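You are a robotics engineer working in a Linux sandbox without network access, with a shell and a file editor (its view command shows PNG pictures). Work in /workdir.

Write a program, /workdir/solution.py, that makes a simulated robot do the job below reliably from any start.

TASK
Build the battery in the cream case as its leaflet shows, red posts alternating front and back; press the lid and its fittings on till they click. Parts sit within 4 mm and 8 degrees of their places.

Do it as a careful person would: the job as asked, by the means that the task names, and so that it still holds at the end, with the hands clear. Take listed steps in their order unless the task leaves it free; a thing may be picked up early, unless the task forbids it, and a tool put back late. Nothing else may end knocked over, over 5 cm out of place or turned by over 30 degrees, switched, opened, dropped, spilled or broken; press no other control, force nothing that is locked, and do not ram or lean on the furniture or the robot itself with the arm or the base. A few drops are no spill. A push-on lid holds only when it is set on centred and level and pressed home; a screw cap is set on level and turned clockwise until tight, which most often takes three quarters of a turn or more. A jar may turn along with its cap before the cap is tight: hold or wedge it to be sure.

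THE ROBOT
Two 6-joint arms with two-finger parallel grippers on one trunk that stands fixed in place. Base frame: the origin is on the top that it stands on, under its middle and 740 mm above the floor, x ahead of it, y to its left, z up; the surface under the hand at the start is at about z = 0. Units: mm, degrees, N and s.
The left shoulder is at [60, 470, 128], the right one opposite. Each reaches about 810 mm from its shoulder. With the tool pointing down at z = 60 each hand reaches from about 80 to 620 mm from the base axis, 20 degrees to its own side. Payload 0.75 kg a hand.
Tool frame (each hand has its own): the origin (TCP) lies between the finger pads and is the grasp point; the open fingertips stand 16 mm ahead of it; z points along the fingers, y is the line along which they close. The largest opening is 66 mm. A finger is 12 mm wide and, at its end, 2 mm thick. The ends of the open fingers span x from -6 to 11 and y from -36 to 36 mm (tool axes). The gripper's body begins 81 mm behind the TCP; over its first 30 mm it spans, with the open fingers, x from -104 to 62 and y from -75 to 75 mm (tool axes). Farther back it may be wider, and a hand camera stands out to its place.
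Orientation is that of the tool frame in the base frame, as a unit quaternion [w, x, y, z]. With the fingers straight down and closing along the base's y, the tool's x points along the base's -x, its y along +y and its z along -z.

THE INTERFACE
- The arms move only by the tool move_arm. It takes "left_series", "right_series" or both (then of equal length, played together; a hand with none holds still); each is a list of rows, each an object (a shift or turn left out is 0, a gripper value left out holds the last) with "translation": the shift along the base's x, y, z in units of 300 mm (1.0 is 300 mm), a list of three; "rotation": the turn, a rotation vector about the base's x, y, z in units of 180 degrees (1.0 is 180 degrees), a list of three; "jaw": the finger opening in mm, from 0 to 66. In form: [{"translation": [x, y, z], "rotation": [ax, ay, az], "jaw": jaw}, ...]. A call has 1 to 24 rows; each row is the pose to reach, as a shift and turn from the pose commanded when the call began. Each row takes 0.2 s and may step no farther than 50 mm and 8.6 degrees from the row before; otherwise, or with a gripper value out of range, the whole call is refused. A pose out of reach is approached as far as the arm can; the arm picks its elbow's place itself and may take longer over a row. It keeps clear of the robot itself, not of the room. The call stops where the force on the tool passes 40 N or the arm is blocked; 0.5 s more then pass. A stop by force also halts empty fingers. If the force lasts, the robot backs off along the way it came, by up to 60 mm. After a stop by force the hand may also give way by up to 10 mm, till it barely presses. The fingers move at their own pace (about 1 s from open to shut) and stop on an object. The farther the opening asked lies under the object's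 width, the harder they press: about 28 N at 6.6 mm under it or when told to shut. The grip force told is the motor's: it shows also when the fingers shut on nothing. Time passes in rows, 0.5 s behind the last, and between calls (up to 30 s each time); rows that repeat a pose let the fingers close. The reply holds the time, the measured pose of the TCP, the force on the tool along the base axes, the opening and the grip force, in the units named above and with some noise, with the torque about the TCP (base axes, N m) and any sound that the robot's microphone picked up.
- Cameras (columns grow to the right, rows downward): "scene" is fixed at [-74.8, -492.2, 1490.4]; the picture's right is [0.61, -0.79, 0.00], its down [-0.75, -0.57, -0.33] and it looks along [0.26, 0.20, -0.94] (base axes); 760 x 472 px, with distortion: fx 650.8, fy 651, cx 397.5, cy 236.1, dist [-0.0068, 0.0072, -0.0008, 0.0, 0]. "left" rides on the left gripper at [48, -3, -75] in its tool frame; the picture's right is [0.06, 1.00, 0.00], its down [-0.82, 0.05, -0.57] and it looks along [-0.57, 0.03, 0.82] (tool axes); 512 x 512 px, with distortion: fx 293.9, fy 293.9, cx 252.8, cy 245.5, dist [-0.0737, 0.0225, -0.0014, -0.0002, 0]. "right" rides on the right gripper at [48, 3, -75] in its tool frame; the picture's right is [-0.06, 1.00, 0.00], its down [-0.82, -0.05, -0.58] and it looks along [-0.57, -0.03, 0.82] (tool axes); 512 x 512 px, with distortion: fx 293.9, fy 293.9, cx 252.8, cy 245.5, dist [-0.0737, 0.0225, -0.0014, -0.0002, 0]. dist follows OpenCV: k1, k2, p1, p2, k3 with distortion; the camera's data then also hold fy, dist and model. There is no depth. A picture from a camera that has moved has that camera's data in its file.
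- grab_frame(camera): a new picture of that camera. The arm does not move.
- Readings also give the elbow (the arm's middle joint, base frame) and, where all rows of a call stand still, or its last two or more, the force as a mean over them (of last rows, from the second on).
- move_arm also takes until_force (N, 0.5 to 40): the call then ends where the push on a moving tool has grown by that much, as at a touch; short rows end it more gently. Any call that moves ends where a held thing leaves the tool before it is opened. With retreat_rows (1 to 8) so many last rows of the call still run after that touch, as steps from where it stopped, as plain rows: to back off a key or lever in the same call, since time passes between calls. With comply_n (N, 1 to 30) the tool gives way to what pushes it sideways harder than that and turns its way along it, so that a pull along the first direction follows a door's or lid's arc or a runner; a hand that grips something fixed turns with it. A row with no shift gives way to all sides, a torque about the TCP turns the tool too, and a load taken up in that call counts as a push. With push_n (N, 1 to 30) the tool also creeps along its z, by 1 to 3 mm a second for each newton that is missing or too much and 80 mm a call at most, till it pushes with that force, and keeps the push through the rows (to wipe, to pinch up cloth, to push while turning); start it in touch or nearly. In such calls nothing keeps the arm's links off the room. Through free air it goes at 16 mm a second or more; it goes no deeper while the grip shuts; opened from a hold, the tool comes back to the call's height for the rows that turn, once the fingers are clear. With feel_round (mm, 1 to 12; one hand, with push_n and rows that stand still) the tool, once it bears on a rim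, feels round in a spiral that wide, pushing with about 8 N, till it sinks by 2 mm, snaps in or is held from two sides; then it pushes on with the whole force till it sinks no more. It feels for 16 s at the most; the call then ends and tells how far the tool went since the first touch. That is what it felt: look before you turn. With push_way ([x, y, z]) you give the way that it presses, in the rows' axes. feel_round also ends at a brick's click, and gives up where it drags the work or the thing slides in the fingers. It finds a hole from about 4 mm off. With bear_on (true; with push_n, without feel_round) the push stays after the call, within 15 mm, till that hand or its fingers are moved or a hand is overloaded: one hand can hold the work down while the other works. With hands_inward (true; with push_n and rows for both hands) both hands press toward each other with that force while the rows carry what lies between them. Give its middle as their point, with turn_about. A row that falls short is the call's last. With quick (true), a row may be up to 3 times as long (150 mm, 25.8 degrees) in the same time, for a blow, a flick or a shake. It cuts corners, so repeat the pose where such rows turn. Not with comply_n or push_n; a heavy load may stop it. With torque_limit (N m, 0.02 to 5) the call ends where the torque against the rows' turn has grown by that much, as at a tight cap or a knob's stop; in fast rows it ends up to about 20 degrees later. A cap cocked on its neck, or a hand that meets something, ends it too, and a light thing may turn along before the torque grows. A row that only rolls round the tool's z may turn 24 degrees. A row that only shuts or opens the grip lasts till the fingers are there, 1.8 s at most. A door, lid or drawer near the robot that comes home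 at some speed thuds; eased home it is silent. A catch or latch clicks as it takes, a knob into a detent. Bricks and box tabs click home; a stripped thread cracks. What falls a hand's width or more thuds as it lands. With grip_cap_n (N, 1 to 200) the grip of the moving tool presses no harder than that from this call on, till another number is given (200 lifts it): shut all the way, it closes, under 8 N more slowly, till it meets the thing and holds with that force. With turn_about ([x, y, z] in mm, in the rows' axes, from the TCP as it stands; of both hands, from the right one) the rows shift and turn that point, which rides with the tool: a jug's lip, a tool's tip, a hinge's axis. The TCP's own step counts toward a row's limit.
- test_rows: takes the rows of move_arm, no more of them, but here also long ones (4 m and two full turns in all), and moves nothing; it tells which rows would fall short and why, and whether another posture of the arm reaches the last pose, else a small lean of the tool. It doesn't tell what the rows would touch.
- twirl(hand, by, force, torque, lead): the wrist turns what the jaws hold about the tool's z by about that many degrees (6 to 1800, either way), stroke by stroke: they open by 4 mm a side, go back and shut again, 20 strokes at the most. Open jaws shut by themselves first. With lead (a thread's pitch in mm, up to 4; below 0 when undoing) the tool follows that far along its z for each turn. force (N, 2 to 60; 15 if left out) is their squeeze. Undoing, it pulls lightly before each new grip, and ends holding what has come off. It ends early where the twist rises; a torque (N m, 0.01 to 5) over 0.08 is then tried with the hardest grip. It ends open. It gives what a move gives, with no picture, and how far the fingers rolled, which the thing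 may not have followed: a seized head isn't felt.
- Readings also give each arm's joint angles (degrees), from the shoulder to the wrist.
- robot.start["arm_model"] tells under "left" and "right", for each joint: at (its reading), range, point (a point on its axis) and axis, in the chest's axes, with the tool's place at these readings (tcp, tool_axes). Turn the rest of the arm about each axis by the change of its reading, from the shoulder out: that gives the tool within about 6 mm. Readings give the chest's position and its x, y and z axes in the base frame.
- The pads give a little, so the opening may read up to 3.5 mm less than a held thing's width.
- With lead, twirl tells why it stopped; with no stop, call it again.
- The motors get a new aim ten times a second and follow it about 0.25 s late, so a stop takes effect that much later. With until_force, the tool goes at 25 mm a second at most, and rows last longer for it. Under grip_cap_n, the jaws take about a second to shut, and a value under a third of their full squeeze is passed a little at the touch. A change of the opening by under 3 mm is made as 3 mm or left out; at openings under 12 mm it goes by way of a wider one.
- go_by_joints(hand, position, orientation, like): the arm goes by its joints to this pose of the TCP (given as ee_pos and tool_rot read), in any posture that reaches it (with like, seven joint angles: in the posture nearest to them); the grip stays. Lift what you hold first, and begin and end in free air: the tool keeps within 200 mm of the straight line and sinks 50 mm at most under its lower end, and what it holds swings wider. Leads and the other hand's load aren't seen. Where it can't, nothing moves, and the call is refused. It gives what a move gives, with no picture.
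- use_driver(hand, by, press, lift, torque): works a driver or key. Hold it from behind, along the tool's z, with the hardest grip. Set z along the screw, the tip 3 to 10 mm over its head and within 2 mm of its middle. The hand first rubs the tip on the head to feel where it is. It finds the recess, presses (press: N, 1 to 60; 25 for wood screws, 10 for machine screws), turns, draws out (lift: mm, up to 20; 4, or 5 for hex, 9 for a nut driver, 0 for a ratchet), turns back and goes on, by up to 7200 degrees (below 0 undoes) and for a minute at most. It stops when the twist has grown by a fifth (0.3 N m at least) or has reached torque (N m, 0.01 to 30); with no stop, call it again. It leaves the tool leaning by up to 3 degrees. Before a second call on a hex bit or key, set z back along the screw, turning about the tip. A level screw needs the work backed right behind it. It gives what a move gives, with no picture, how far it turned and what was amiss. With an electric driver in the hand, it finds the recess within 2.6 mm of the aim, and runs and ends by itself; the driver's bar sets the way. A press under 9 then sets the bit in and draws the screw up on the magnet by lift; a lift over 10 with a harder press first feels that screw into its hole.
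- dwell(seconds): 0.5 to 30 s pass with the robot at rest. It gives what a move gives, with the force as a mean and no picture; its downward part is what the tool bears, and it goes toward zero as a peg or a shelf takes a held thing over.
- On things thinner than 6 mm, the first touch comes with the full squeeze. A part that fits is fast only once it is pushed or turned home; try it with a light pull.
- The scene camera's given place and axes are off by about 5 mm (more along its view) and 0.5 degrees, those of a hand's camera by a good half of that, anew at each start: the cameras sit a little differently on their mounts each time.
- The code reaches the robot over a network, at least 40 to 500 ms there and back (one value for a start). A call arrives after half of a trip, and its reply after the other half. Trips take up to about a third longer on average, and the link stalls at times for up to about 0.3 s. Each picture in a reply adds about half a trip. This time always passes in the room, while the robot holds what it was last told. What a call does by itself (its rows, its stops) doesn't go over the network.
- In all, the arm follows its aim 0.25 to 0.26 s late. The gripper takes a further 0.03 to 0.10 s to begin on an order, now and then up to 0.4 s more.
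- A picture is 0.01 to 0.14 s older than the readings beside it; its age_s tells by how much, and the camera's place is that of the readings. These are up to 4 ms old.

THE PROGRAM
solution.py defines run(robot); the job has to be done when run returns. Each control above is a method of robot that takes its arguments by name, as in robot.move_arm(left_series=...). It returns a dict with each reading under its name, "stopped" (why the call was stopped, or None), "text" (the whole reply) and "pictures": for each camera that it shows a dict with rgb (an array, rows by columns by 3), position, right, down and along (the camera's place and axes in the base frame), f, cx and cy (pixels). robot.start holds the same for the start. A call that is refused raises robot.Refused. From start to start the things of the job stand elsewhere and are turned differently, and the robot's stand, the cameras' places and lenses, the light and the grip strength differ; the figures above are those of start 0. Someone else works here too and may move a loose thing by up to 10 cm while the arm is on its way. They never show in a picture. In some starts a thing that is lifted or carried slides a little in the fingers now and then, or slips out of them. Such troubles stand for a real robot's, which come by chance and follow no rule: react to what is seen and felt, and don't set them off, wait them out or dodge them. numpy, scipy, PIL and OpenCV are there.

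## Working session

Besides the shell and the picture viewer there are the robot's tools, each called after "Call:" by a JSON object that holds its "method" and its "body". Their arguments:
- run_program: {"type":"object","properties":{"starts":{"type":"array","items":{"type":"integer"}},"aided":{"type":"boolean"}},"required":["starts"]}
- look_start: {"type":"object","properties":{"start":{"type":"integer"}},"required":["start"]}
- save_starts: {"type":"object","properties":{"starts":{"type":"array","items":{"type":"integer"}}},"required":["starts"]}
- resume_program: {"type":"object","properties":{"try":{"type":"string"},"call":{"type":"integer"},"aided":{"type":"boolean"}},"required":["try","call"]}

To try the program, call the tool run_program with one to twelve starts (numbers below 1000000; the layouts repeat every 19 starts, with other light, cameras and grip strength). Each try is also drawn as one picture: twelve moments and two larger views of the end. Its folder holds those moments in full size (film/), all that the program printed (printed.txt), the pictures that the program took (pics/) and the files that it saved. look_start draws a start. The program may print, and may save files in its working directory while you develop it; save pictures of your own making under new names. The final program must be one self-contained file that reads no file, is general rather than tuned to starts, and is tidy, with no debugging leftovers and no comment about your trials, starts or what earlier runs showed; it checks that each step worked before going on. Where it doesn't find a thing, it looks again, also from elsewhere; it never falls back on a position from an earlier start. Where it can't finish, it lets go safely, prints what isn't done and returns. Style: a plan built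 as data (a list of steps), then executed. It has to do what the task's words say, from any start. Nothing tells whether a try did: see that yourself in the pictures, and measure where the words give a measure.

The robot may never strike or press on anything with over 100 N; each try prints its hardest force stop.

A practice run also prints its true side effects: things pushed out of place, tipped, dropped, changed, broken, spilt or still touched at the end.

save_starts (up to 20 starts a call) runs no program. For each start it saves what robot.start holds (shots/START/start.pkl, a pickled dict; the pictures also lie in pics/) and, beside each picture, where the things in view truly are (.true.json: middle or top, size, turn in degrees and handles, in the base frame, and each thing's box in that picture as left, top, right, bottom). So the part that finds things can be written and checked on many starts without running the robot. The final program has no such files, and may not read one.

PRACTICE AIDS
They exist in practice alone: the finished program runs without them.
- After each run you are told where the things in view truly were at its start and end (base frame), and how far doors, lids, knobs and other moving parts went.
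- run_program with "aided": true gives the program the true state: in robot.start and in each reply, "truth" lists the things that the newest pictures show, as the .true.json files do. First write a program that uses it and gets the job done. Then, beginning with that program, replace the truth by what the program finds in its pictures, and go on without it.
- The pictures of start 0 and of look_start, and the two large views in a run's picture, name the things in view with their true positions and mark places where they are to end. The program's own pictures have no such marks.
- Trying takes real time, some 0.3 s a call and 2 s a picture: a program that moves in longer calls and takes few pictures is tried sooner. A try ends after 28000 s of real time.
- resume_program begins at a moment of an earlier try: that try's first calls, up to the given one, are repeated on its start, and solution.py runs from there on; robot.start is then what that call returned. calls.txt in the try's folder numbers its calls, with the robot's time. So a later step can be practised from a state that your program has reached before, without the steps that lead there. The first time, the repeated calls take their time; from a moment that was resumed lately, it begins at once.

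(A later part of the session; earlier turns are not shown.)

```bash
cd /workdir/dev; cat parts/p3*; cat parts/p6_*
```

```text
# ---------------------------------------------------------------- moving an arm

LIGHT = np.array([1, 0, 0, 1, 1, 1], bool)  # the joints that bear little weight
SHAKE = np.radians([.6, -.6, .5, -.5, .4, -.4, .3, -.3, .2, -.2, 0])


class Trouble(Exception):
    """A step did not go as meant."""


class Arm:
    """One arm, moved between true poses. Its aim leads the joints by their sag and their friction."""

    def __init__(self, robot, hand):
        self.robot, self.hand = robot, hand
        self.model = Calibration(hand, robot.start)
        self.trim, self.shaken = np.zeros(6), np.zeros(6, bool)
        self.load, self.squeeze = 0., 200
        self.wall = -565
        self.clicks = 0
        self.note(robot.start)
        self.aim, self.adrift = self.q, True

    def note(self, reply):
        self.reply = reply
        self.q = backward(self.hand, read_pose(reply, self.hand))
        self.width = reply[self.hand + '_width']
        self.listen(reply)

    def listen(self, reply):
        """Counts the catches that were heard to take, less those that let go again."""
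        heard = str(reply.get('heard'))
        self.clicks += heard.count('snap') + heard.count('click') - heard.count('pop')

    @property
    def tool(self):
        return self.model.tool(self.q)

    def elbow_room(self, q):
        """How far the upper arm's corner, which swings out behind the shoulder, keeps from the wall at the right."""
        return SHOULDER[self.hand][1] + 300 * np.sin(q[1]) * np.sin(q[0]) - 45 - self.wall

    def anchor(self, T):
        """Goes to a pose by the robot's own planner, after which the commanded pose is known."""
        turn = Rotation.from_matrix(T[:3, :3]).as_quat()[[3, 0, 1, 2]]
        self.note(self.robot.go_by_joints(hand=self.hand, position=T[:3, 3].tolist(), orientation=turn.tolist()))
        self.aim, self.adrift = backward(self.hand, T), False

    def levers(self, q, point):
        """How a point that rides with the tool shifts, and how the tool turns, with each joint."""
        tool, frames = self.model.chain(q)
        axes = np.array([F[:3, k] for F, k in zip(frames, AXES)])
        return np.c_[np.cross(axes, apply(tool, point) - np.array(frames)[:6, :3, 3]), axes].T

    def play(self, q):
        """Middle and half width of the band in which each joint comes to rest beside its aim."""
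        fore = abs(np.sin(q[1] + q[2]))
        shoulder = .1 + (.58 + .34 * self.load) * abs(np.sin(q[1] + .2) + fore)
        elbow = .1 + (.36 + .4 * self.load) * fore
        roll, pitch = -self.levers(q, (0, 0, 0))[2, 3:5] / HAND_LENGTH * np.add((.45, .2), .72 * self.load)
        return (np.radians([.05, shoulder, elbow, roll - .03, pitch - .08, 0]) + self.trim,
                np.radians([.14, .12 + .55 * shoulder, .15 + .42 * elbow, .17, .22, .25]))

    def rows(self, aims):
        origin = forward(self.hand, self.aim)
        return [{'translation': ((T[:3, 3] - origin[:3, 3]) / 300).tolist(),
                 'rotation': (Rotation.from_matrix(T[:3, :3] @ origin[:3, :3].T).as_rotvec() / np.pi).tolist()}
                for T in (forward(self.hand, aim) for aim in aims)]

    def send(self, aims, jaw=None, **options):
        """One call. False where it was stopped or fell short; after that the aim is only a guess."""
        rows = self.rows(aims)
        if jaw is not None:
            rows = [dict(row, jaw=float(np.clip(jaw, 0, 66))) for row in rows]
        self.note(self.robot.move_arm(**{self.hand + '_series': rows}, **options))
        done = not self.reply['stopped'] and 'out of reach' not in self.reply['text']
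        self.aim = aims[-1]
        if not done:
            self.aim, self.adrift = self.q - (0 if 'measured one' in self.reply['text'] else self.play(self.q)[0]), True
        return done

    def allows(self, path):
        """Whether the robot would follow these joint angles without meeting itself."""
        picks = np.unique(np.linspace(0, len(path) - 1, 24).round().astype(int))
        try:
            reply = self.robot.test_rows(**{self.hand + '_series': self.rows([path[i] for i in picks])})
        except self.robot.Refused:
            return True
        return 'would fall short' not in reply['text']

    def split(self, a, b, mm=36, degrees=7.):
        """Even steps from one set of joint angles to another, none too long for a row. An outstretched arm goes
        slowly, or its friction would be taken for a push."""
        count = 1
        while True:
            path = [a + (b - a) * i / count for i in range(count + 1)]
            poses = [forward(self.hand, q) for q in path]
            worst = np.max([np.divide(apart(A, B), (mm, degrees)) for A, B in zip(poses, poses[1:])])
            pace = np.clip((np.degrees(min(a[2], b[2])) - 30 - 14 * self.load) / 4, 2.5 - self.load, 12)
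            worst = max(worst, (np.degrees(abs(b - a)) / (12, pace * (2 - self.load), pace, 12, 12, 12)).max() / count)
            if worst <= 1:
                return path[1:]
            count = int(count * worst) + 1

    def straight(self, A, B, step=30):
        distance, angle = apart(A, B)
        count = int(max(distance / step, angle / 6)) + 1
        return [self.model.joints(between(A, B, (i + 1) / count)) for i in range(count)]

    def follow(self, path, jaw=None, free=True):
        """Runs through a list of joint angles. In free air it learns how far the joints now sag."""
        start = last = self.q
        way, aims, self.shaken = np.zeros(6), [self.aim], np.zeros(6, bool)
        for q in path:
            moves = abs(q - last) > np.radians(.15)
            way, last = np.where(moves, np.sign(q - last), way), np.where(moves, q, last)
            sag, band = self.play(q)
            aims += self.split(aims[-1], q - sag + way * band, 48, 8.3)
        for first in range(1, len(aims), 21):
            if not self.send(aims[first:first + 21], jaw):
                return False
        if free:
            self.learn(way * ((self.q - start) * way > np.radians(.8)))
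        return True

    def learn(self, way):
        if self.adrift:
            return
        sag, band = self.play(self.q)
        lag = self.q - self.aim - sag
        self.trim = self.trim + ~LIGHT * np.where(way != 0, .5 * (lag + way * band), lag - lag.clip(-band, band))

    def line(self, T, step=30, free=True):
        return self.follow(self.straight(self.tool, T, step), free=free)

    def nudge(self, turn, free=True, shake=False):
        """Turns some joints a little, their play taken up first; the others are left without strain.
        Those to shake swing about their aim, ever less, and so come to rest right on it."""
        sag, band = self.play(self.q)
        way, pull = np.sign(turn), self.aim + sag - self.q
        pull = np.where(way == 0, pull.clip(-.5 * band, .5 * band), way * np.maximum(pull * way, .9 * band))
        aim = self.q - sag + np.where(shake, 0, pull) + turn
        done = self.send(self.split(self.aim, aim, 10) + [aim + swing * shake for swing in SHAKE if np.any(shake)])
        if free and not done:
            raise Trouble('the %s hand has met something' % self.hand)
        if free:
            self.learn(way * (np.arange(6) == 2))

    def sink(self, point, mm):
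        """Lowers a point that rides with the tool by the shoulder alone."""
        self.nudge(-np.eye(6)[1] * mm / self.levers(self.q, point)[2, 1], free=False)

    def correct(self, T, point, above=0., within=1., span=30., finely=False):
        """One correction toward a pose, judged at a point that rides with the tool and a span around it. With above,
        the point is to stay that much higher, where the shoulder alone can lower it. True where none was needed.
        Elbow and forearm make no small turns well, so the wrist makes up for them."""
        self.trim = self.trim + .7 * self.shaken * (self.q - self.aim - self.play(self.q)[0])
        low = self.q.copy()
        for _ in range(3):
            tool, J = self.model.tool(low), self.levers(low, point)
            miss = np.r_[apply(T, point) - apply(tool, point), untwist(T @ inv(tool))[3:]]
            low[1] += miss[2] / J[2, 1]
        if np.linalg.norm(miss[:3]) > 30 or np.linalg.norm(miss[3:]) > .3:
            raise Trouble('the %s hand is far from where it should be' % self.hand)
        turn, shake = np.zeros(6), LIGHT & finely & (not self.shaken.any())
        if np.linalg.norm(miss * (1, 1, 0, 0, 0, span)) > within or np.degrees(np.linalg.norm(miss[3:5])) > 1.5 or shake.any():
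            used = abs(np.linalg.solve(J, miss)) >= np.radians([0, 0, .8 * np.cos(low[3]) ** 2, .5, 0, 0])
            weights = np.array([1, 1, 1, 10, 10, 100])
            turn[used] = np.linalg.lstsq(weights[:, None] * J[:, used], weights * miss, rcond=None)[0]
            matters = abs(turn) * np.linalg.norm(J.T * (1, 1, 1, 40, 40, span), axis=1) > .4 * within
            shake |= LIGHT & finely & matters
            turn[LIGHT & ~matters & ~shake] = 0
        turn[1] += low[1] - self.q[1] + above / J[2, 1]
        if abs(turn[1] * J[2, 1]) < .8 + min(.25 * above, 2):
            turn[1] = 0
        if turn.any():
            self.shaken = shake if shake.any() else self.shaken & (turn == 0)
            self.nudge(turn, shake=shake)
        return not turn.any()

    def settle(self, T, point=(0, 0, 0), within=1.2, rounds=4):
        return any(self.correct(T, point, 0, within) for _ in range(rounds))

    def press(self, point):
        """Pushes straight down ever harder, each joint by its share so that the tool does not tilt, till
        something clicks; then eases off."""
        aim, felt, clicks = self.q - self.play(self.q)[0], 0, self.clicks
        for force in (12, 19, 25, 29, 32, 35):
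            aim = aim - SOFTNESS * self.levers(self.q, point)[2] / 1000 * np.clip(force - felt, 0, 12)
            tool = self.tool #dev
            done = self.send(self.split(self.aim, aim, 8) + [aim])
            felt = self.reply[self.hand + '_wrist_force'][2]
            note('   press', force, self.reply[self.hand + '_wrist_force'], tw(inv(tool) @ self.tool), self.clicks)
            if self.clicks > clicks or not done:
                break
        self.send(self.split(self.aim, .4 * self.aim + .6 * (self.q - self.play(self.q)[0])))

    def jaws(self, width, force=200):
        self.send([self.aim] * 2, width, **({} if force == self.squeeze else {'grip_cap_n': force}))
        self.squeeze = force
        return self.width

    def look(self, margin=4):
        """A new picture of this arm's camera, with the fingers masked."""
        reply = self.robot.grab_frame(camera=self.hand)
        picture = reply['pictures'][self.hand]
        self.listen(reply)
        self.q = backward(self.hand, camera_pose(picture) @ inv(self.model.mount))
        view = View(picture, self.tool @ self.model.eye)
        view.mask_fingers(self.model.eye, self.width, margin)
        view.q, view.hand = self.q, self.hand
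        return view


# ---------------------------------------------------------------- what lies on the bench

class Part:
    """A thing of the job: its pose, unless it is lost, and what it is fitted to."""

    def __init__(self, kind):
        self.kind, self.T, self.lost = kind, None, True
        self.on, self.seat = None, None
        self.tried = []

    @property
    def shape(self):
        return KINDS[self.kind].shape

    @property
    def solid(self):
        return self.shape, self.T, KINDS[self.kind].span

    @property
    def middle(self):
        return apply(self.T, KINDS[self.kind].middle)


class Bench:
    """The two arms and all that is known to stand on the bench."""

    def __init__(self, robot, kinds):
        self.left, self.right = Arm(robot, 'left'), Arm(robot, 'right')
        self.parts = [Part(kind) for kind in ['case'] + kinds]
        self.case, self.lid = self.parts[0], self.parts[1 + kinds.index('lid')]
        self.tape, self.spots = np.inf, np.zeros((0, 3))
        self.enclose(place(y=self.right.wall), [(-900, 900, 520)])

    def other(self, arm):
        return self.left if arm is self.right else self.right

    def loose(self, kind=None):
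        return [part for part in self.parts if part.on is None and kind in (None, part.kind)]

    def base(self, step):
        return self.lid if step.on == 'lid' else self.case

    def known(self, but=None):
        return [part for part in self.parts if not part.lost and part is not but]

    def enclose(self, wall, boards):
        """Notes what is fixed: the table, the robot's mast and feet, the wall, and the leaflets, which lean back."""
        table, side, leaflets, lean = Shape(), Shape(), Shape(), np.radians(24)
        table.box(-900, 900, -900, 900, -100, 0)
        table.cylinder(0, 0, 55, 0, 600)
        for x, y, _ in SHOULDER.values():
            table.cylinder(x, y, 100, 0, 20)
            table.cylinder(x, y, 70, 0, 170)
        side.box(-900, 900, -300, 0, 0, 900)
        for y0, y1, x in boards:
            leaflets.box(x * np.cos(lean), x + 200, y0, y1, 0, x * np.sin(lean) + 330)
        self.fixtures = [(table, np.eye(4), 2e3), (side, wall, 2e3), (leaflets, pose(ry(lean)), 2e3)]
        self.right.wall = apply(wall, [(-100, 0, 0), (60, 0, 0)])[:, 1].max()

    def measure(self, chart):
        """Takes from a chart of the whole bench where the mat ends, the tape that bounds this workplace, and bare spots."""
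        seen = chart.count(COLOURS, 0) + .01
        mat = cv2.morphologyEx(np.uint8(chart.count(('mat',), 0) / seen > .2), cv2.MORPH_OPEN, np.ones((4, 4)))
        x, y = chart.floor[0, :, 0], chart.floor[:, 0, 1]
        ends = y[mat.argmax(0)]
        near, far = (np.median(ends[abs(x - at) < 80]) for at in (260, 440))
        slope = np.clip((far - near) / 180, -.08, .08)
        feet = np.maximum(x[-1 - mat[:, ::-1].argmax(1)], 500)
        feet = cv2.morphologyEx(cv2.medianBlur(np.float32(feet), 5), cv2.MORPH_CLOSE, np.ones((91, 1)))
        feet = feet.ravel()[:len(y) // 10 * 10].reshape(-1, 10).min(1) // 6 * 6
        cuts = np.r_[0, np.nonzero(np.diff(feet))[0] + 1, len(feet)]
        self.enclose(place(260, near, 0, np.degrees(slope)), [(y[10 * i], y[10 * j - 1] + 2, feet[i]) for i, j in zip(cuts, cuts[1:])])
        stripe = (chart.count(('yellow',), 0) / seen > .5).mean(1) * (y > 100)
        self.tape = y[stripe.argmax()] if stripe.max() > .15 else np.inf
        mat |= chart.covered([part.solid for part in self.known() if abs(part.T[2, 3]) < 3], 12)
        clear = cv2.distanceTransform(mat, cv2.DIST_L2, 3) * chart.CELL
        self.spots = np.dstack([chart.floor[..., :2], clear])[::8, ::8].reshape(-1, 3)

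    def obstacles(self, but=None):
        return self.fixtures + [part.solid for part in self.known(but)]

    def is_taken(self, kind, T, but=None):
        """Whether a part at T would lie within another."""
        core = apply(T, KINDS[kind].middle + .6 * (KINDS[kind].points - KINDS[kind].middle))
        return any((other.shape.distance(apply(inv(other.T), core)) < 0).mean() > .15 for other in self.known(but))

    def neighbours(self, T, views, but=None):
        """The parts that may hide a thing at T in these views."""
        eyes = np.array([view.T[:3, 3] for view in views])
        rays = (eyes[:, None] + np.linspace(.4, 1, 8)[:, None] * (T[:3, 3] - eyes)[:, None]).reshape(-1, 3)
        return [(other.shape, other.T) for other in self.known(but) if np.linalg.norm((rays - other.T[:3, 3])[:, :2], axis=1).min() < 110]

    def put(self, part, T):
        """Notes a part's pose, and that of all that is fitted to it."""
        part.T, part.lost = twist(untwist(T)), False
        for other in self.parts:
            if other.on is part:
                self.put(other, part.T @ other.seat)

    def lose(self, part):
        part.lost = True
        for other in self.parts:
            if other.on is part:
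                self.lose(other)

    def fit(self, part, T, views, mm, good=.5):
        """The part's best pose within about that many millimetres of T."""
        kind = KINDS[part.kind]
        height, rock = (mm, .7 * mm) if part.kind == 'pack' else (.3, 2) if tilt_of(T) > 20 else (.6, .5)
        world = carried(spread((mm, mm, height), (rock, rock, 1.5 * mm)), pose(T[:3, :3].T, kind.middle))
        free = np.diag([1, 1, 1, 1, 1, not kind.round])
        others = self.neighbours(T, views, part)
        fit = locate(views, part.shape, T, free @ world @ free + spread(.01, .01), others, good, widths=(6, 4, 3, 2, 1.5, 1, 1)[2 * (mm < 4):])
        if part.kind == 'pack' and tilt_of(fit.T) < 6:
            level = place(*apply(fit.T, (0, 0, 85)) - (0, 0, 85), yaw_of(fit.T))
            level = refine(views, part.shape, level, spread(2, (.3, .3, 2)), others)
            return level if level.score > fit.score - .05 else fit
        return fit

    def likeness(self, part, T, views):
        """The share of a part's edges that is found at T in pictures from afar, which need not quite agree."""
        fits = [refine([view], part.shape, T, spread(1.5, .01), self.neighbours(T, views, part), widths=(2, 1.5, 1)) for view in views]
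        return sum(fit.score * fit.count for fit in fits) / max(sum(fit.count for fit in fits), 150)

    def confirm(self, part, views, mm):
        fit = self.fit(part, part.T, views, mm)
        note('confirm', part.kind, round(fit.score, 2), fit.count, tw(inv(part.T) @ fit.T))
        if fit.score < (.38 if mm > 2 else .3):
            self.lose(part)
            raise Trouble('the %s is not where it was' % part.kind)
        self.put(part, fit.T)
```

```bash
cd /workdir/dev; cat parts/p8*; cat parts/p9*
```

```text
# ---------------------------------------------------------------- looking round

SIGHT = np.array([-np.sin(.19), 0, np.cos(.19)])  # in the tool's frame, the middle of the view past the fingers
LOOK_HEIGHT = 185


class Scout(Hands):
    """Finds the case, calibrates the arms on it and finds the loose parts."""

    def __init__(self, bench):
        super().__init__(bench)
        self.mats, self.rounds = {}, 0

    def viewpoint(self, arm, point, distance, R):
        """The tool's pose, with the axes R, from which its camera has a point in the clear; None where it is unsafe."""
        T = pose(R, point - R @ (distance * SIGHT + arm.model.eye[:3, 3]))
        if strain(arm, T) < 1.2 and apply(T, OPEN_HAND[:, :3])[:, 2].min() > LOOK_HEIGHT - 16:
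            if room(OPEN_HAND, T, self.bench.fixtures).min() > 19:
                return T
        return None

    def look_from(self, arm, T):
        self.travel(arm, T, 66)
        return arm.look()

    def survey_poses(self, arm, near=None):
        """Poses that show an arm's half of the bench, or what is near a point, in rows that fan out from its
        shoulder. The rows lie otherwise in each round."""
        poses, azimuths = [], range(-18, 110, 20) if arm.hand == 'right' else range(-30, -100, -22)
        for i, azimuth in enumerate(np.array(azimuths) + (7 * self.rounds + 10) % 20 - 10):
            for radius, lean in ((215, -24), (290, -6), (375, 2), (450, 14), (520, 28))[::(-1) ** i]:
                x, y, _ = SHOULDER[arm.hand] + rz(np.radians(azimuth)) @ (radius, 0, 0)
                T = pose(pointing(azimuth, lean), (x, y, 225))
                if strain(arm, T) < 2 and room(OPEN_HAND, T, self.bench.fixtures).min() > 19:
                    if near is None or np.linalg.norm((apply(T, (0, 0, 200)) - near)[:2]) < 210:
                        poses.append(T)
        return poses

    def seek_case(self):
        """Looks over the middle of the bench, then everywhere, till a picture shows the open case."""
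        arm, case = self.bench.right, self.bench.case
        for T in [pose(pointing(55, -4), (235, -215, 290))] + sorted(self.survey_poses(arm), key=lambda T: abs(T[1, 3] + 200) + abs(T[0, 3] - 230)):
            fit = find_case(self.look_from(arm, T))
            if fit.score > .68:
                return self.bench.put(case, place(*apply(fit.T, (0, 0, 92))[:2], 0, yaw_of(fit.T)))
        raise Trouble('the case is not to be seen')

    def telling_poses(self, arm, distances, count):
        """The poses from which the case tells most about an arm's errors, in a short round."""
        options, T = [], self.bench.case.T
        for yaw, lean, roll, distance in itertools.product(range(-165 + 11 * self.rounds % 30, 180, 30), (-18, 0, 20, 40, 55), (-22, 0, 22), distances):
            tool = self.viewpoint(arm, apply(T, (0, 0, 92)), distance, pointing(yaw, lean) @ rx(np.radians(roll)))
            if tool is not None:
                J = np.c_[arm.model.sensitivity(arm.model.joints(tool), T), -np.eye(6)[:, [0, 1, 5]]]
                options.append((tool, J, spread(.3 * (distance / 200) ** 2, .15 * distance / 200)))
        covariance, chosen = np.diag(np.r_[np.zeros(42), 25, 25, .01]), []
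        covariance[:42, :42] = arm.model.covariance
        while options and len(chosen) < count:
            tool, J, noise = options.pop(int(np.argmax([np.linalg.slogdet(J @ covariance @ J.T + noise)[1] - np.linalg.slogdet(noise)[1]
                                                        for _, J, noise in options])))
            covariance = covariance - covariance @ J.T @ np.linalg.solve(J @ covariance @ J.T + noise, J @ covariance)
            chosen.append(tool)
        tour, q = [], arm.q
        while chosen:
            tour.append(chosen.pop(int(np.argmin([abs(arm.model.joints(tool) - q).max() for tool in chosen]))))
            q = arm.model.joints(tour[-1])
        return tour

    def calibrate(self, arm, doubt, distances, count):
        """Fits an arm's errors to many views of the case, and gives those views; none where they disagree."""
        case, guess, sightings, views, agreed = self.bench.case, self.bench.case.T, {}, [], set()
        arm.model.forget()
        prior = arm.model.errors, arm.model.covariance

        def sight(view):
            view.T = arm.model.tool(view.q) @ arm.model.eye
            fit = sight_case(view, case.T)
            if fit.score < .6 or fit.count < 100:
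                return agreed
            fit = refine([view], case.shape, fit.T, carried(spread(20, 10), place(z=92)), widths=(1, 1))
            seen = inv(view.T) @ fit.T
            sightings[view] = view.q, seen, .3 * fit.covariance + carried(spread(.2, .05), inv(seen))
            case.T, misfits = arm.model.solve(prior, sightings.values(), guess, doubt)
            note('  sighting', round(fit.score, 2), misfits.round(0))
            return {view for view, misfit in zip(sightings, misfits) if misfit < 150}

        for T in self.telling_poses(arm, distances, count):
            views.append(self.look_from(arm, T))
            agreed = sight(views[-1])
            if len(views) > 5 and agreed.isdisjoint(views[-4:]):
                break
        for view in views:
            if view not in agreed:
                agreed = sight(view)
        if len(agreed) < .65 * count:
            arm.model.forget()
            self.rounds += 1
            return []
        return views

    def case_stayed(self):
        """Whether the case is where it was; if not, it is found anew."""
        before = self.bench.case.T
        self.seek_case()
        return min(np.linalg.norm(apply(inv(before) @ self.bench.case.T @ place(yaw=turn), (80, 0, 0)) - (80, 0, 0)) for turn in (0, 180)) < 3

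    def read_label(self, views):
        """Turns the case's frame so that its label is at the front, if need be after a look at both long sides."""
        arm, case = self.bench.right, self.bench.case
        for side in (-1, 1):
            if abs(label_side(views, case.T)) < .3:
                face, outward = apply(case.T, (0, 41 * side, 55)), side * case.T[:3, 1]
                tools = [self.viewpoint(arm, face, distance, pointing(yaw, lean))
                         for yaw in range(-180, 180, 20) for lean in (-30, -15, 0, 15, 30) for distance in (250, 320)]
                tools = sorted((T for T in tools if T is not None), key=lambda T: outward @ T[:3, :3] @ SIGHT)
                views = views + [self.look_from(arm, T) for T in tools[:4:3]]
        note('label', label_side(views, case.T))
        if label_side(views, case.T) < 0:
            case.T = case.T @ place(yaw=180)

    def prepare(self):
        bench, left, right = self.bench, self.bench.left, self.bench.right
        for arm in (left, right):
            arm.anchor(HOME[arm.hand])
        views = {}
        for _ in range(4):
            if not views.get(right):
                self.seek_case()
                views[right] = self.calibrate(right, spread((30, 30, .01), (.01, .01, 15)), (190, 250), 12)
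            if views[right]:
                views[left] = self.calibrate(left, spread(.05, .02), (250, 320, 400, 480), 10)
                views[left] += [self.look_from(left, T) for T in self.survey_poses(left) if views[left]]
                if not self.case_stayed():
                    views[right] = views[left] = []
                if views[left]:
                    break
        else:
            raise Trouble('the arms could not be calibrated on the case')
        views = views[right] + views[left] + [self.look_from(right, T) for T in self.survey_poses(right)]
        for view in views:
            model = (left if view.hand == 'left' else right).model
            view.T = model.tool(view.q) @ model.eye
        self.mats = {hand: mat_colour([view for view in views if view.hand == hand]) for hand in SHOULDER}
        self.read_label(views)
        self.take_stock(views, True)

    def look_round(self, near=None):
        """Takes stock anew near a point, or of the whole bench."""
        self.rounds += 1
        arms = [self.bench.left] * bool(near is None or near[1] > 0) + [self.bench.right]
        views = [self.look_from(arm, T) for arm in arms for T in self.survey_poses(arm, near)]
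        self.take_stock(views, near is None)

    def find_lost(self):
        """Looks for what is lost: where it last was, then all over the bench."""
        for part in self.bench.loose():
            if part.lost and part.T is not None:
                self.look_round(part.T[:3, 3])
        for _ in range(2):
            if any(part.lost for part in self.bench.loose()):
                self.look_round()

    def take_stock(self, views, whole):
        """Checks the loose parts that these pictures show, and looks in them for those that are lost."""
        bench, chart = self.bench, Chart(views, self.mats)
        if whole:
            bench.measure(chart)
        for part in bench.known():
            showing = chart.best_views(KINDS[part.kind], part.T, within=520)
            if part.on is None and len(showing) > 2:
                fit = bench.fit(part, part.T, showing, 2)
                if bench.likeness(part, fit.T, showing) > .42:
                    bench.put(part, fit.T)
                elif fit.count > 140:
                    note('stock: lost', part.kind, fit.score, fit.count)
                    bench.lose(part)
        for fallen in (False, True):
            for name, kind in KINDS.items():
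                missing = [part for part in bench.loose(name) if part.lost]
                if missing:
                    self.find(chart, missing, kind.falls if fallen else [UPRIGHT])
        if whole:
            bench.measure(chart)

    def find(self, chart, missing, rests):
        """Gives lost parts of one kind the places where the chart and the pictures' edges agree on such a part."""
        bench, kind = self.bench, KINDS[missing[0].kind]
        free = ~chart.covered(bench.obstacles(), 2) & (chart.floor[..., 1] < bench.tape + 150 * (kind is KINDS['pack']))
        options = heapq.merge(*(chart.candidates(kind, rest, free) for rest in rests), key=lambda option: -option[0])
        for merit, T in itertools.islice(options, 2 * len(missing) + 14):
            part, views, last = missing[0], chart.best_views(kind, T), missing[0].T
            if part.kind == 'case' and T[:3, 0] @ last[:3, 0] < 0:
                T = T @ place(yaw=180)
            if views and not bench.is_taken(part.kind, T):
                fits = []
                for twin in [UPRIGHT] + [twin for twin in kind.twins if tilt_of(T @ twin) < 120]:
                    bench.put(part, T @ twin)
                    fits.append(bench.fit(part, part.T, views, 6, .72 if part.kind == 'case' else .58))
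                bench.lose(part)
                fit, part.T = max(fits, key=lambda fit: fit.evidence), last
                score = bench.likeness(part, fit.T, views)
                note('   find', part.kind, round(merit, 2), round(score, 2), fit.count, tw(fit.T))
                if score + .35 * merit > .69 and not bench.is_taken(part.kind, fit.T):
                    bench.put(missing.pop(0), fit.T)
                    free &= ~chart.covered([part.solid], 2)
                    if not missing:
                        return


# ---------------------------------------------------------------- the job

HOVER = 5.5


class Step:
    """One part to fit: its seat on the case or lid, how far it slides in, its play there, and how far above that
    it is lined up. One that clicks rests a little above its seat before, and has spots on its top to press."""

    def __init__(self, name, kind, on, seat, depth, play, rests=0., press_at=(), hover=HOVER):
        self.name, self.kind, self.on, self.seat = name, kind, on, seat
        self.depth, self.play, self.rests, self.press_at, self.hover = depth, play, rests, press_at, hover


PLAN = (
    [Step('pack in cell %d' % (i + 1), 'pack', 'case', place(CELL_X[i], 0, 5, 180 * (i % 2)), 87, 1.1) for i in (0, 2, 4, 1, 3, 5)]
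    + [Step('link from cell %d to %d' % (i + 1, i + 2), 'link', 'case', place(CELL_X[i] + 14, POST_Y * (-1) ** i, 93), 16, 1.6)
       for i in (0, 2, 4, 1, 3)]
    + [Step('pillar on cell %d' % (i + 1), 'pillar', 'case', place(CELL_X[i], -POST_Y, 93), 16, 1.6) for i in (0, 5)]
    + [Step('lid', 'lid', 'case', place(0, 0, 88), 4, 1.1, 1.3, [(x, 5, 39) for x in (0, -56, 56)], hover=32),
       Step('charge eye', 'eye', 'lid', place(14, -26, 29), 8, 1., 5.7, [(0, 0, 20)])]
    + [Step('vent strip at the %s end' % end, 'strip', 'lid', place(x, 9, 31), 8, 1., 1.5, [(x, 0, 20) for x in (0, -26, 26)])
       for end, x in (('+', -42), ('-', 42))]
    + [Step(kind, kind, 'lid', place(x, -POST_Y, 27), 20, 1.2, 3, [(0, 0, 23)]) for kind, x in (('red cap', -70), ('black cap', 70))]
)


class NoPlan(Trouble):
    """There is no way to go on with things as they are known."""


class Fitter(Scout):
    """Carries out the steps of the plan."""

    def __init__(self, bench):
        super().__init__(bench)
        self.clicked = []

    def see_base(self, base, view):
        """Finds the case or the lid anew in a picture that shows only a part of it. True where it was found."""
        others = self.bench.neighbours(base.T, [view], base)
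        fit = refine([view], base.shape, base.T, spread((1.2, 1.2, .5), (.15, .15, .4)), others)
        if fit.count > 25 and fit.score < .62:
            wider = locate([view], base.shape, base.T, spread((5, 5, .5), (.15, .15, 2.5)), others, good=.65)
            fit = wider if wider.score > fit.score + .05 else fit
        note('  base %.2f %d' % (fit.score, fit.count), tw(inv(base.T) @ fit.T))
        if fit.count > 25 and fit.score > .45:
            self.bench.put(self.bench.case, fit.T @ inv(base.seat) if base.on else fit.T)
            return fit.count > (30 if fit.score > .7 else 60)
        return False

    def fetch(self, step):
        """Takes a part for this step into the right hand, if need be after moving it or its neighbour to a better spot."""
        for _ in range(6):
            parts = sorted((part for part in self.bench.loose(step.kind) if not part.lost),
                           key=lambda part: len(part.tried) + np.linalg.norm(part.middle - SHOULDER['right']) / 500)
            if not parts:
                raise NoPlan('no %s is to be found' % step.kind)
            for part in parts:
                plan = self.plan_for_seat(part, step)
                if plan:
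                    note('  direct', tw(part.T), round(plan.cost, 1), round(tilt_of(plan.hold)))
                    return self.pick(part, plan)
            planners = self.plan_relay, self.plan_turning, self.plan_push, self.plan_clearing
            remedy = next(filter(None, (planner(part, step) for planner in planners for part in parts)), None)
            if remedy is None:
                break
            remedy()
        raise NoPlan('no %s can be gripped where it lies' % step.kind)

    def bring(self, arm, step, again):
        """Carries the held part over its seat. Where it hides all of what it goes on, or did not go in before,
        looks at both from beside the case."""
        base, part = self.bench.base(step), self.held
        seatings = self.seatings(arm, part, self.in_hand, arm.width, step)
        if not seatings:
            raise Trouble('the %s cannot be seated as it is held' % part.kind)
        seat = seatings[0][1]

        def above(aside=0):
            T = shifted(base.T @ place(y=aside) @ seat @ inv(self.in_hand), z=step.depth + 25)
            return self.raised(arm, T, self.travel_height(part.kind, self.in_hand))
        beside = [aside for aside in (115, -115) if np.isfinite(self.stance(arm, above(aside), arm.width, self.bench.obstacles(part)))]
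        for aside in beside + [0] if again or step.kind == 'lid' else [0] + beside:
            self.travel(arm, above(aside))
            view = arm.look(2)
            self.see_held(arm, view, *(1.5, 2, 0) * bool(aside and again))
            if self.see_base(base, view):
                if aside:
                    self.travel(arm, above())
                return seat
        self.bench.lose(self.bench.case)
        raise Trouble('the case is not where it was')

    def height(self, arm, step, seat):
        """How far the held part is above its seat."""
        return (inv(self.bench.base(step).T @ seat) @ arm.tool @ self.in_hand)[2, 3]

    def line_up(self, arm, step, seat, gap):
        """Brings the held part to that gap above the mouth of its seat, by what the camera shows of both."""
        base, kind = self.bench.base(step), KINDS[step.kind]
        for attempt in range(8):
            view = arm.look(2)
            f1 = self.see_held(arm, view)
            self.see_base(base, view)
            mouth = base.T @ shifted(seat, z=step.depth)
            note('  see %.2f' % f1.score, tw(inv(mouth) @ self.held.T))
            if arm.reply['right_wrist_force'][2] > 25:
                raise Trouble('something is in the way of the %s' % step.kind)
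            if arm.correct(mouth @ inv(self.in_hand), self.in_hand[:3, 3], gap, step.play * (.55 + .06 * attempt),
                           5 if kind.round else .8 * abs(kind.points[:, :2]).max(), gap == step.hover):
                return

    def enter(self, arm, step, seat):
        """Lines the held part up above its seat and lets it in. False where it lands on a rim."""
        if not arm.line(shifted(self.bench.base(step).T @ seat @ inv(self.in_hand), z=step.depth + step.hover + 1.5), 15):
            raise Trouble('something is in the way of the %s' % step.kind)
        for gap in sorted({step.hover, HOVER}, reverse=True):
            self.line_up(arm, step, seat, gap)
        for mm in (6.5 + min(self.height(arm, step, seat) - step.depth, 9), 4):
            arm.sink(self.in_hand[:3, 3], mm)
            self.check_held()
            note('  sunk %.1f' % (step.depth - self.height(arm, step, seat)), arm.reply['right_wrist_force'])
            if step.depth - self.height(arm, step, seat) > min(3.5, step.depth / 6):
                return True
        return False

    def lower(self, arm, step, seat):
        """Lets the part down into its seat. True where it got there, or as near as it does before it clicks."""
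        base = self.bench.base(step)
        for slack in (2.2, 5.5):
            arm.line(shifted(base.T @ seat @ inv(self.in_hand), z=-2), 12, free=False)
            f1 = self.see_held(arm, arm.look(2), 1.5, 1.5)
            note('  lowered %.2f' % f1.score, tw(inv(base.T @ seat) @ self.held.T), arm.reply['right_wrist_force'], arm.reply['stopped'])
            if self.height(arm, step, seat) < step.rests + slack:
                return True
        return False

    def insert(self, arm, step):
        """Brings the held part into its seat and presses it if it is to click; where it sticks, tries a little aside."""
        clicks = arm.clicks
        for attempt, aside in enumerate(((0, 0), (0, 0), (1, 0), (-1, 0), (0, 1), (0, -1))):
            seat = self.held.seat = self.bring(arm, step, attempt > 0)
            if self.enter(arm, step, shifted(seat, *np.multiply(aside, step.play))) and self.lower(arm, step, seat):
                if step.press_at and arm.clicks <= clicks:
                    arm.press(self.in_hand[:3, 3])
                if not step.press_at or self.height(arm, step, seat) < step.rests + 1.2:
                    return
            if step.press_at and arm.clicks > clicks:
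                return
            self.rise(arm, step.depth + step.hover + 15)
        raise Trouble('the %s does not go in' % step.kind)

    def press_with_fingertips(self, arm, part, step):
        """Presses a fitting home from above with the shut fingers."""
        obstacles, clicks = self.bench.obstacles(part), arm.clicks
        for spot in step.press_at:
            point = apply(part.T, spot)
            tools = [pose(R, point - R @ TIPS) for R in (pointing(yaw_of(part.T) + yaw, lean) for yaw in range(0, 360, 90) for lean in (0, 12, -12))]
            costs = [self.stance(arm, T, 0, obstacles) + (tilt_of(T) - 180) ** 2 / 400 + .1 * abs(arm.model.joints(T)[5] - arm.q[5]) for T in tools]
            if arm.clicks <= clicks and np.isfinite(min(costs)):
                T = tools[np.argmin(costs)]
                self.travel(arm, self.raised(arm, T, self.travel_height()), 0)
                arm.line(shifted(T, z=step.rests + 6), 15)
                arm.settle(shifted(T, z=step.rests + 6), TIPS)
                arm.line(shifted(T, z=step.rests - 1), 6, free=False)
                arm.press(TIPS)
                self.rise(arm)

    def inspect(self, arm, part, widely=False):
        """Looks, from here and if need be from elsewhere, where the case has got to, and how the part sits on it."""
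        bench, kind, views = self.bench, KINDS[part.kind], []
        tools = [self.viewpoint(arm, apply(part.T, 2 * kind.middle), 215, pointing(yaw, lean)) for yaw in range(-180, 180, 30) for lean in (-15, 0, 15)]
        tools = sorted((T for T in tools if T is not None), key=lambda T: abs(arm.model.joints(T) - arm.q).max())
        for T in tools[:1] + tools[5::6][:2]:
            views.append(self.look_from(arm, T))
            found = self.see_base(bench.lid if bench.lid.on else bench.case, views[-1])
            doubt = spread((1.2, 1.2, 1.5), (.7, .7, .01 if kind.round else 1.5))
            fit = locate(views, part.shape, part.T, doubt * (1 + 3 * widely), bench.neighbours(part.T, views, part), searches=2 * widely)
            note('  inspect %.2f %d' % (fit.score, fit.count), tw(inv(part.T) @ fit.T))
            if found and fit.score > .42:
                break
        return fit

    def fit(self, step):
        """Fits one part, and checks it by eye and, if it is to click, by ear."""
        bench, arm, base = self.bench, self.bench.right, self.bench.base(step)
        self.fetch(step)
        part, clicks, doubt = self.held, arm.clicks, None
        part.seat = None
        try:
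            self.insert(arm, step)
            self.release(arm, min(arm.width + 9, 62))
        except Slipped as error:
            if part.seat is None or np.hypot(*(part.T - base.T @ part.seat)[:2, 3]) > 10:
                raise
            doubt = error
            self.rise(arm)
        part.on = base
        bench.put(base, base.T)
        try:
            seen = self.inspect(arm, part).score > (.36 if doubt else .26)
            if step.press_at and arm.clicks <= clicks and (seen or not doubt):
                self.press_with_fingertips(arm, part, step)
                fit = self.inspect(arm, part, arm.clicks <= clicks)
                seen, part.T = fit.score > .4, fit.T if arm.clicks <= clicks else part.T
        except (Trouble, arm.robot.Refused):
            seen = not doubt
        if not (arm.clicks > clicks if step.press_at else seen):
            part.on, part.lost = None, not seen
            raise doubt or Trouble('the %s does not sit home' % step.kind)
        self.clicked += [(part, step)] * bool(step.press_at)

    def secure(self):
        """Where a catch was heard to let go again, presses each fitting once more. True where all are home."""
        arm = self.bench.right
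        for part, step in self.clicked:
            if arm.clicks + self.bench.left.clicks < len(self.clicked):
                self.press_with_fingertips(arm, part, step)
        return arm.clicks + self.bench.left.clicks >= len(self.clicked)

    def recover(self, afresh):
        """Frees the hands and finds what has gone astray; afresh, it looks over the whole bench."""
        if self.held:
            self.put_back()
        for arm in (self.bench.right, self.bench.left):
            self.rise(arm)
        if afresh:
            self.look_round()
        self.find_lost()

    def carry_out(self, step):
        troubles = []
        while len(troubles) < 7 and sum(isinstance(trouble, NoPlan) for trouble in troubles) < 2:
            try:
                if troubles:
                    self.recover(isinstance(troubles[-1], NoPlan))
                return self.fit(step)
            except (Trouble, self.bench.right.robot.Refused) as error:
                troubles.append(error)
                note('TROUBLE', step.name, error)
        raise Trouble(troubles[-1])

    def clear_hands(self):
        for action in [self.put_back] * bool(self.held) + [lambda: self.park(self.bench.right), lambda: self.park(self.bench.left)]:
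            try:
                action()
            except (Trouble, self.bench.right.robot.Refused) as error:
                print('While clearing the hands:', error)


def run(robot):
    fitter, steps = Fitter(Bench(robot, [step.kind for step in PLAN])), list(PLAN)
    try:
        fitter.prepare()
        fitter.find_lost()
        while steps:
            fitter.carry_out(steps[0])
            steps.pop(0)
        print('The battery is built.' if fitter.secure() else 'Not done: a fitting has come loose again.')
    except (Trouble, robot.Refused) as error:
        print('Stopped: %s. Not done: %s.' % (error, ', '.join(step.name for step in steps) or 'pressing a loose fitting home'))
    fitter.clear_hands()
```

```bash
cd /workdir/dev; grep -n "def swing" -A22 parts_v25/*.py; grep -n "def tipped_up" -A16 parts_v25/*.py; grep -n "def arc" -A14 parts_v25/*.py; grep -n "def rightings" -A24 parts_v25/*.py; grep -n "def pick" -A26 parts_v25/p7*; grep -n "def pack_shape" -A14 parts/p4*; cat wrap.py
```

```text
parts_v25/p5_planning.py:122:def swing(A, B, point, share):
parts_v25/p5_planning.py-123-    """A pose on the way from A to B, on which a point of theirs goes straight."""
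parts_v25/p5_planning.py-124-    return between(A @ pose(p=point), B @ pose(p=point), share) @ inv(pose(p=point))
parts_v25/p5_planning.py-125-
parts_v25/p5_planning.py-126-
parts_v25/p5_planning.py-127-def tipped_up(T, share=1.):
parts_v25/p5_planning.py-128-    """A fallen pack's pose as it is tipped upright over its lower edge."""
parts_v25/p5_planning.py-129-    edge = np.array([-11.5 * np.sign(T[2, 0]), 0, 0])
parts_v25/p5_planning.py-130-    R = rz(np.arctan2(-T[0, 1], T[1, 1]))
parts_v25/p5_planning.py-131-    return swing(T, pose(R, apply(T, edge) - R @ edge), edge, share)
parts_v25/p5_planning.py-132-
parts_v25/p5_planning.py-133-
parts_v25/p5_planning.py-134-def backed(T, gap):
parts_v25/p5_planning.py-135-    """The pose drawn back from what it grips, as nearly straight up as the fingers' faces allow."""
parts_v25/p5_planning.py-136-    way = (0, 0, 1) - T[2, 1] * T[:3, 1]
parts_v25/p5_planning.py-137-    return shifted(T, *way * gap / way[2])
parts_v25/p5_planning.py:127:def tipped_up(T, share=1.):
parts_v25/p5_planning.py-128-    """A fallen pack's pose as it is tipped upright over its lower edge."""
parts_v25/p5_planning.py-129-    edge = np.array([-11.5 * np.sign(T[2, 0]), 0, 0])
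parts_v25/p5_planning.py-130-    R = rz(np.arctan2(-T[0, 1], T[1, 1]))
parts_v25/p5_planning.py-131-    return swing(T, pose(R, apply(T, edge) - R @ edge), edge, share)
parts_v25/p5_planning.py-132-
parts_v25/p5_planning.py-133-
parts_v25/p5_planning.py-134-def backed(T, gap):
parts_v25/p5_planning.py-135-    """The pose drawn back from what it grips, as nearly straight up as the fingers' faces allow."""
parts_v25/p5_planning.py-136-    way = (0, 0, 1) - T[2, 1] * T[:3, 1]
parts_v25/p5_planning.py-137-    return shifted(T, *way * gap / way[2])
parts_v25/p7_hands.py:21:    def arc(self, T, sink=0.):
parts_v25/p7_hands.py-22-        """The joint angles by which the pack that lies at T is tipped upright."""
parts_v25/p7_hands.py-23-        return [self.arm.model.joints(shifted(tipped_up(T, share) @ swing(self.first, self.hold, PADS, share), z=-sink * share))
parts_v25/p7_hands.py-24-                for share in np.linspace(0, 1, 17)[1:]]
parts_v25/p7_hands.py-25-
parts_v25/p7_hands.py-26-
parts_v25/p7_hands.py-27-class Hands:
parts_v25/p7_hands.py-28-    """Moves parts about without touching anything else."""
parts_v25/p7_hands.py-29-
parts_v25/p7_hands.py-30-    def __init__(self, bench):
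parts_v25/p7_hands.py-31-        self.bench = bench
parts_v25/p7_hands.py-32-        self.held = self.plan = self.origin = self.in_hand = None
parts_v25/p7_hands.py-33-        self.held_score = 0.
parts_v25/p7_hands.py-34-
parts_v25/p7_hands.py-35-    def load_of(self, arm):
parts_v25/p7_hands.py:213:    def rightings(self, arm, part):
parts_v25/p7_hands.py-214-        """The ways to take a fallen pack by its posts from above and tip it upright."""
parts_v25/p7_hands.py-215-        lies, obstacles, found = part.T, self.bench.obstacles(part), []
parts_v25/p7_hands.py-216-        part.T = upright = tipped_up(lies)
parts_v25/p7_hands.py-217-        plans, part.T = self.grips(arm, part, KINDS[part.kind].grips), lies
parts_v25/p7_hands.py-218-        for plan in plans:
parts_v25/p7_hands.py-219-            turns = [(upright @ plan.hold)[:3, :3] @ ry(np.radians(lean)) for lean in (0, -15, 15, -30, 30)]
parts_v25/p7_hands.py-220-            tools = [pose(R, apply(lies, (0, 0, 98.5)) - R @ PADS) for R in turns]
parts_v25/p7_hands.py-221-            costs = [self.stance(arm, T, 68, obstacles) + (180 - tilt_of(T)) ** 2 / 200 + 10 * (tilt_of(inv(lies) @ T) < 85) for T in tools]
parts_v25/p7_hands.py-222-            T = tools[np.argmin(costs)]
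parts_v25/p7_hands.py-223-            plan.first, plan.cost = inv(lies) @ T, plan.cost + min(costs)
parts_v25/p7_hands.py-224-            if np.isfinite(plan.cost) and self.can_go(arm, T, 66, None, None, obstacles) and self.is_free(arm, plan.arc(lies), OPEN_HAND, obstacles):
parts_v25/p7_hands.py-225-                found.append(plan)
parts_v25/p7_hands.py-226-        return found
parts_v25/p7_hands.py-227-
parts_v25/p7_hands.py-228-    def plan_relay(self, part, step, away_from=None, rest=UPRIGHT):
parts_v25/p7_hands.py-229-        """A grip by either arm and a landing where the right arm can take the part, and for a step to its seat."""
parts_v25/p7_hands.py-230-        kind, origin, obstacles = KINDS[part.kind], part.T, self.bench.obstacles(part)
parts_v25/p7_hands.py-231-        tips = part.kind == 'pack' and tilt_of(origin) > 22
parts_v25/p7_hands.py-232-        plans = [plan for arm in (self.bench.right, self.bench.left)
parts_v25/p7_hands.py-233-                 for plan in (self.rightings(arm, part) if tips else self.grips(arm, part, kind.grips + kind.spare_grips))
parts_v25/p7_hands.py-234-                 if tilt_of(rest @ plan.hold) > 125]
parts_v25/p7_hands.py-235-        grips, go_on = (kind.grips, self.plan_for_seat) if rest is UPRIGHT else (kind.spare_grips[:1], self.plan_relay)
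parts_v25/p7_hands.py-236-        for plan in sorted(plans, key=lambda plan: plan.cost)[:30]:
parts_v25/p7_hands.py-237-            def free(T):
311:    def pick(self, part, plan):
312-        arm, grip, tips = plan.arm, plan.grip, plan.first is not plan.hold
313-        self.reach(part, plan)
314-        self.in_hand = inv(arm.tool) @ part.T
315-        width = arm.jaws(0, 9 if tips else 200)
316-        if not -4 < width - grip.width < 2.5:
317-            arm.jaws(grip.opening)
318-            raise Trouble('the fingers shut to %.0f mm on the %s' % (width, part.kind))
319-        self.held, self.plan, self.origin = part, plan, part.T
320-        if tips:
321-            arm.follow(plan.arc(part.T, 1.5), free=False)
322-            self.in_hand = inv(plan.hold)
323-            self.check_held()
324-            arm.look(2) #dev
325-            arm.jaws(0)
326-        self.in_hand[1, 3], self.held_score, arm.load = inv(plan.hold)[1, 3], 0., KINDS[part.kind].load
327-        self.rise(arm)
328-        self.see_held(arm, arm.look(2), 1.2, (2, 2 if arm.load else .8, 2), 0)
329-
330-    def check_held(self):
331-        part, arm = self.held, self.plan.arm
332-        if arm.width < self.plan.grip.width - 6 or 'left the tool' in arm.reply['text']:
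333-            part.T, part.lost, self.held, arm.load = arm.tool @ self.in_hand, True, None, 0.
334-            raise Slipped('the %s slipped out of the fingers' % part.kind)
335-
336-    def release(self, arm, width):
337-        self.held.T = arm.tool @ self.in_hand
23:def pack_shape():
24-    """The red post is at -y."""
25-    shape = Shape()
26-    shape.box(-11.5, 11.5, -36, 36, 0, 70)
27-    shape.box(-10.1, 10.1, -37, 37, 0, 73)
28-    shape.frame(-11.5, 11.5, -36, 36, 0, 3.5)
29-    for side in (-1, 1):
30-        for x in (-11.5, 11.5):
31-            shape.line((x, 36 * side, 0), (x, 36 * side, 70), (x, 36 * side, 0), 6)
32-        y = side * POST_Y
33-        shape.box(-11, 11, y - 6, y + 6, 70, 78)
34-        shape.box(-11.5, 11.5, y - 7, y + 7, 77.8, 82.8)
35-        shape.frame(-11.5, 11.5, y - 7, y + 7, 82.8, 2.7)
36-        if side < 0:
37-            shape.frame(-11.5, 11.5, y - 7, y + 7, 77.8, 2.7, RED)
"""dev wrapper: records, checkpoints"""
import lab,pickle,time,traceback,os,numpy as np
from lab import Rec,note,tw
def instrument():
    S={}
    import signal
    def boom(*a): raise Exception('cpu guard')
    try: signal.signal(signal.SIGPROF,boom); signal.setitimer(signal.ITIMER_PROF,1200)
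    except Exception as e: note('no timer',e)
    look=lab.Arm.look; vf=open('views.pkl','wb')
    def look2(self,margin=4):
        v=look(self,margin); F=S.get('F')
        parts=[(p.kind,p.T,p.lost,p.on is not None,p is F.held) for p in F.bench.parts] if F else []
        if F and F.held: parts=[(k,F.plan.arm.tool@F.in_hand if h else T,l,o,h) for k,T,l,o,h in parts]
        pickle.dump((Rec.now.n,self.hand,v.T,self.model.eye,self.width,margin,parts),vf); vf.flush(); return v
    lab.Arm.look=look2
    init=lab.Fitter.__init__
    def init2(self,b): init(self,b); S['F']=self
    lab.Fitter.__init__=init2
    co=lab.Fitter.carry_out
    def co2(self,step,*a,**k):
        i=lab.PLAN.index(step); S['F']=self
        pickle.dump((Rec.now.n,self),open('ck%02d.pkl'%i,'wb'))
        note('STEP',i,step.name,'cpu %.0f'%time.process_time()); return co(self,step,*a,**k)
    lab.Fitter.carry_out=co2
    return S
def run(robot):
    rb=Rec(robot); S=instrument()
    try: lab.run(rb)
    except Exception: note(traceback.format_exc()); print(traceback.format_exc()[-600:])
    note('END cpu %.0f'%time.process_time())
    if 'F' in S: pickle.dump((rb.n,S['F']),open('ckend.pkl','wb'))
    robot.grab_frame(camera='scene')
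def resume(robot,run,i,last=99):
    rb=Rec(robot); S=instrument(); n,F=pickle.load(open('/workdir/runs/%s/ck%02d.pkl'%(run,i),'rb')); rb.n=n; S['F']=F
    F.bench.left.robot=F.bench.right.robot=rb
    for a in (F.bench.left,F.bench.right): a.__dict__.setdefault("squeeze",200)
    try:
        for step in lab.PLAN[i:last+1]: F.carry_out(step)
    except Exception: note(traceback.format_exc()); print(traceback.format_exc()[-600:])
    note('END'); robot.grab_frame(camera='scene')
def drops(robot,kinds=('link','pillar','eye','strip','red cap','black cap','lid')):
    """lets go of each kind once, on purpose, to practise the recovery"""
    todo=list(kinds)+['pillar','strip','pack']; rng=np.random.default_rng(int(abs(robot.start['right_ee_pos'][0])*10))
    rise=lab.Hands.rise; pick=lab.Hands.pick; S={'on':False}
    def pick2(self,part,plan):
        S['on']=part.kind in todo and lab.tilt_of(part.T)<10 and len(part.tried)==0
        try: return pick(self,part,plan)
        finally: S['on']=False
    def rise2(self,arm,straight=35):
        if S['on'] and self.held:
            S['on']=False; todo.remove(self.held.kind); h=rng.uniform(45,130); note('DROP',self.held.kind,round(h))
            up=lab.shifted(arm.tool,z=35); arm.follow(arm.straight(arm.tool,up,15)+arm.straight(up,self.raised(arm,up,up[2,3]+h-35)))
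            w=arm.width; arm.follow(arm.straight(arm.tool,self.raised(arm,lab.shifted(arm.tool,*rng.uniform(-25,25,2)),arm.tool[2,3]+70),20),66); arm.jaws(0); self.check_held()
        return rise(self,arm,straight)
    co=lab.Fitter.carry_out
    def co2(self,step):
        try: return co(self,step)
        except lab.Trouble as e:
            note('TROUBLE GAVE UP',step.name,e)
            if step.kind in ('pack','lid'): raise
            if self.held: self.put_back()
            P=self.bench.loose(step.kind); self.bench.parts.remove(max(P,key=lambda p:(p.lost,len(p.tried))))
    lab.Hands.pick=pick2; lab.Hands.rise=rise2; lab.Fitter.carry_out=co2; Rec.calls=3000; Rec.wall=6000
    run(robot)
```

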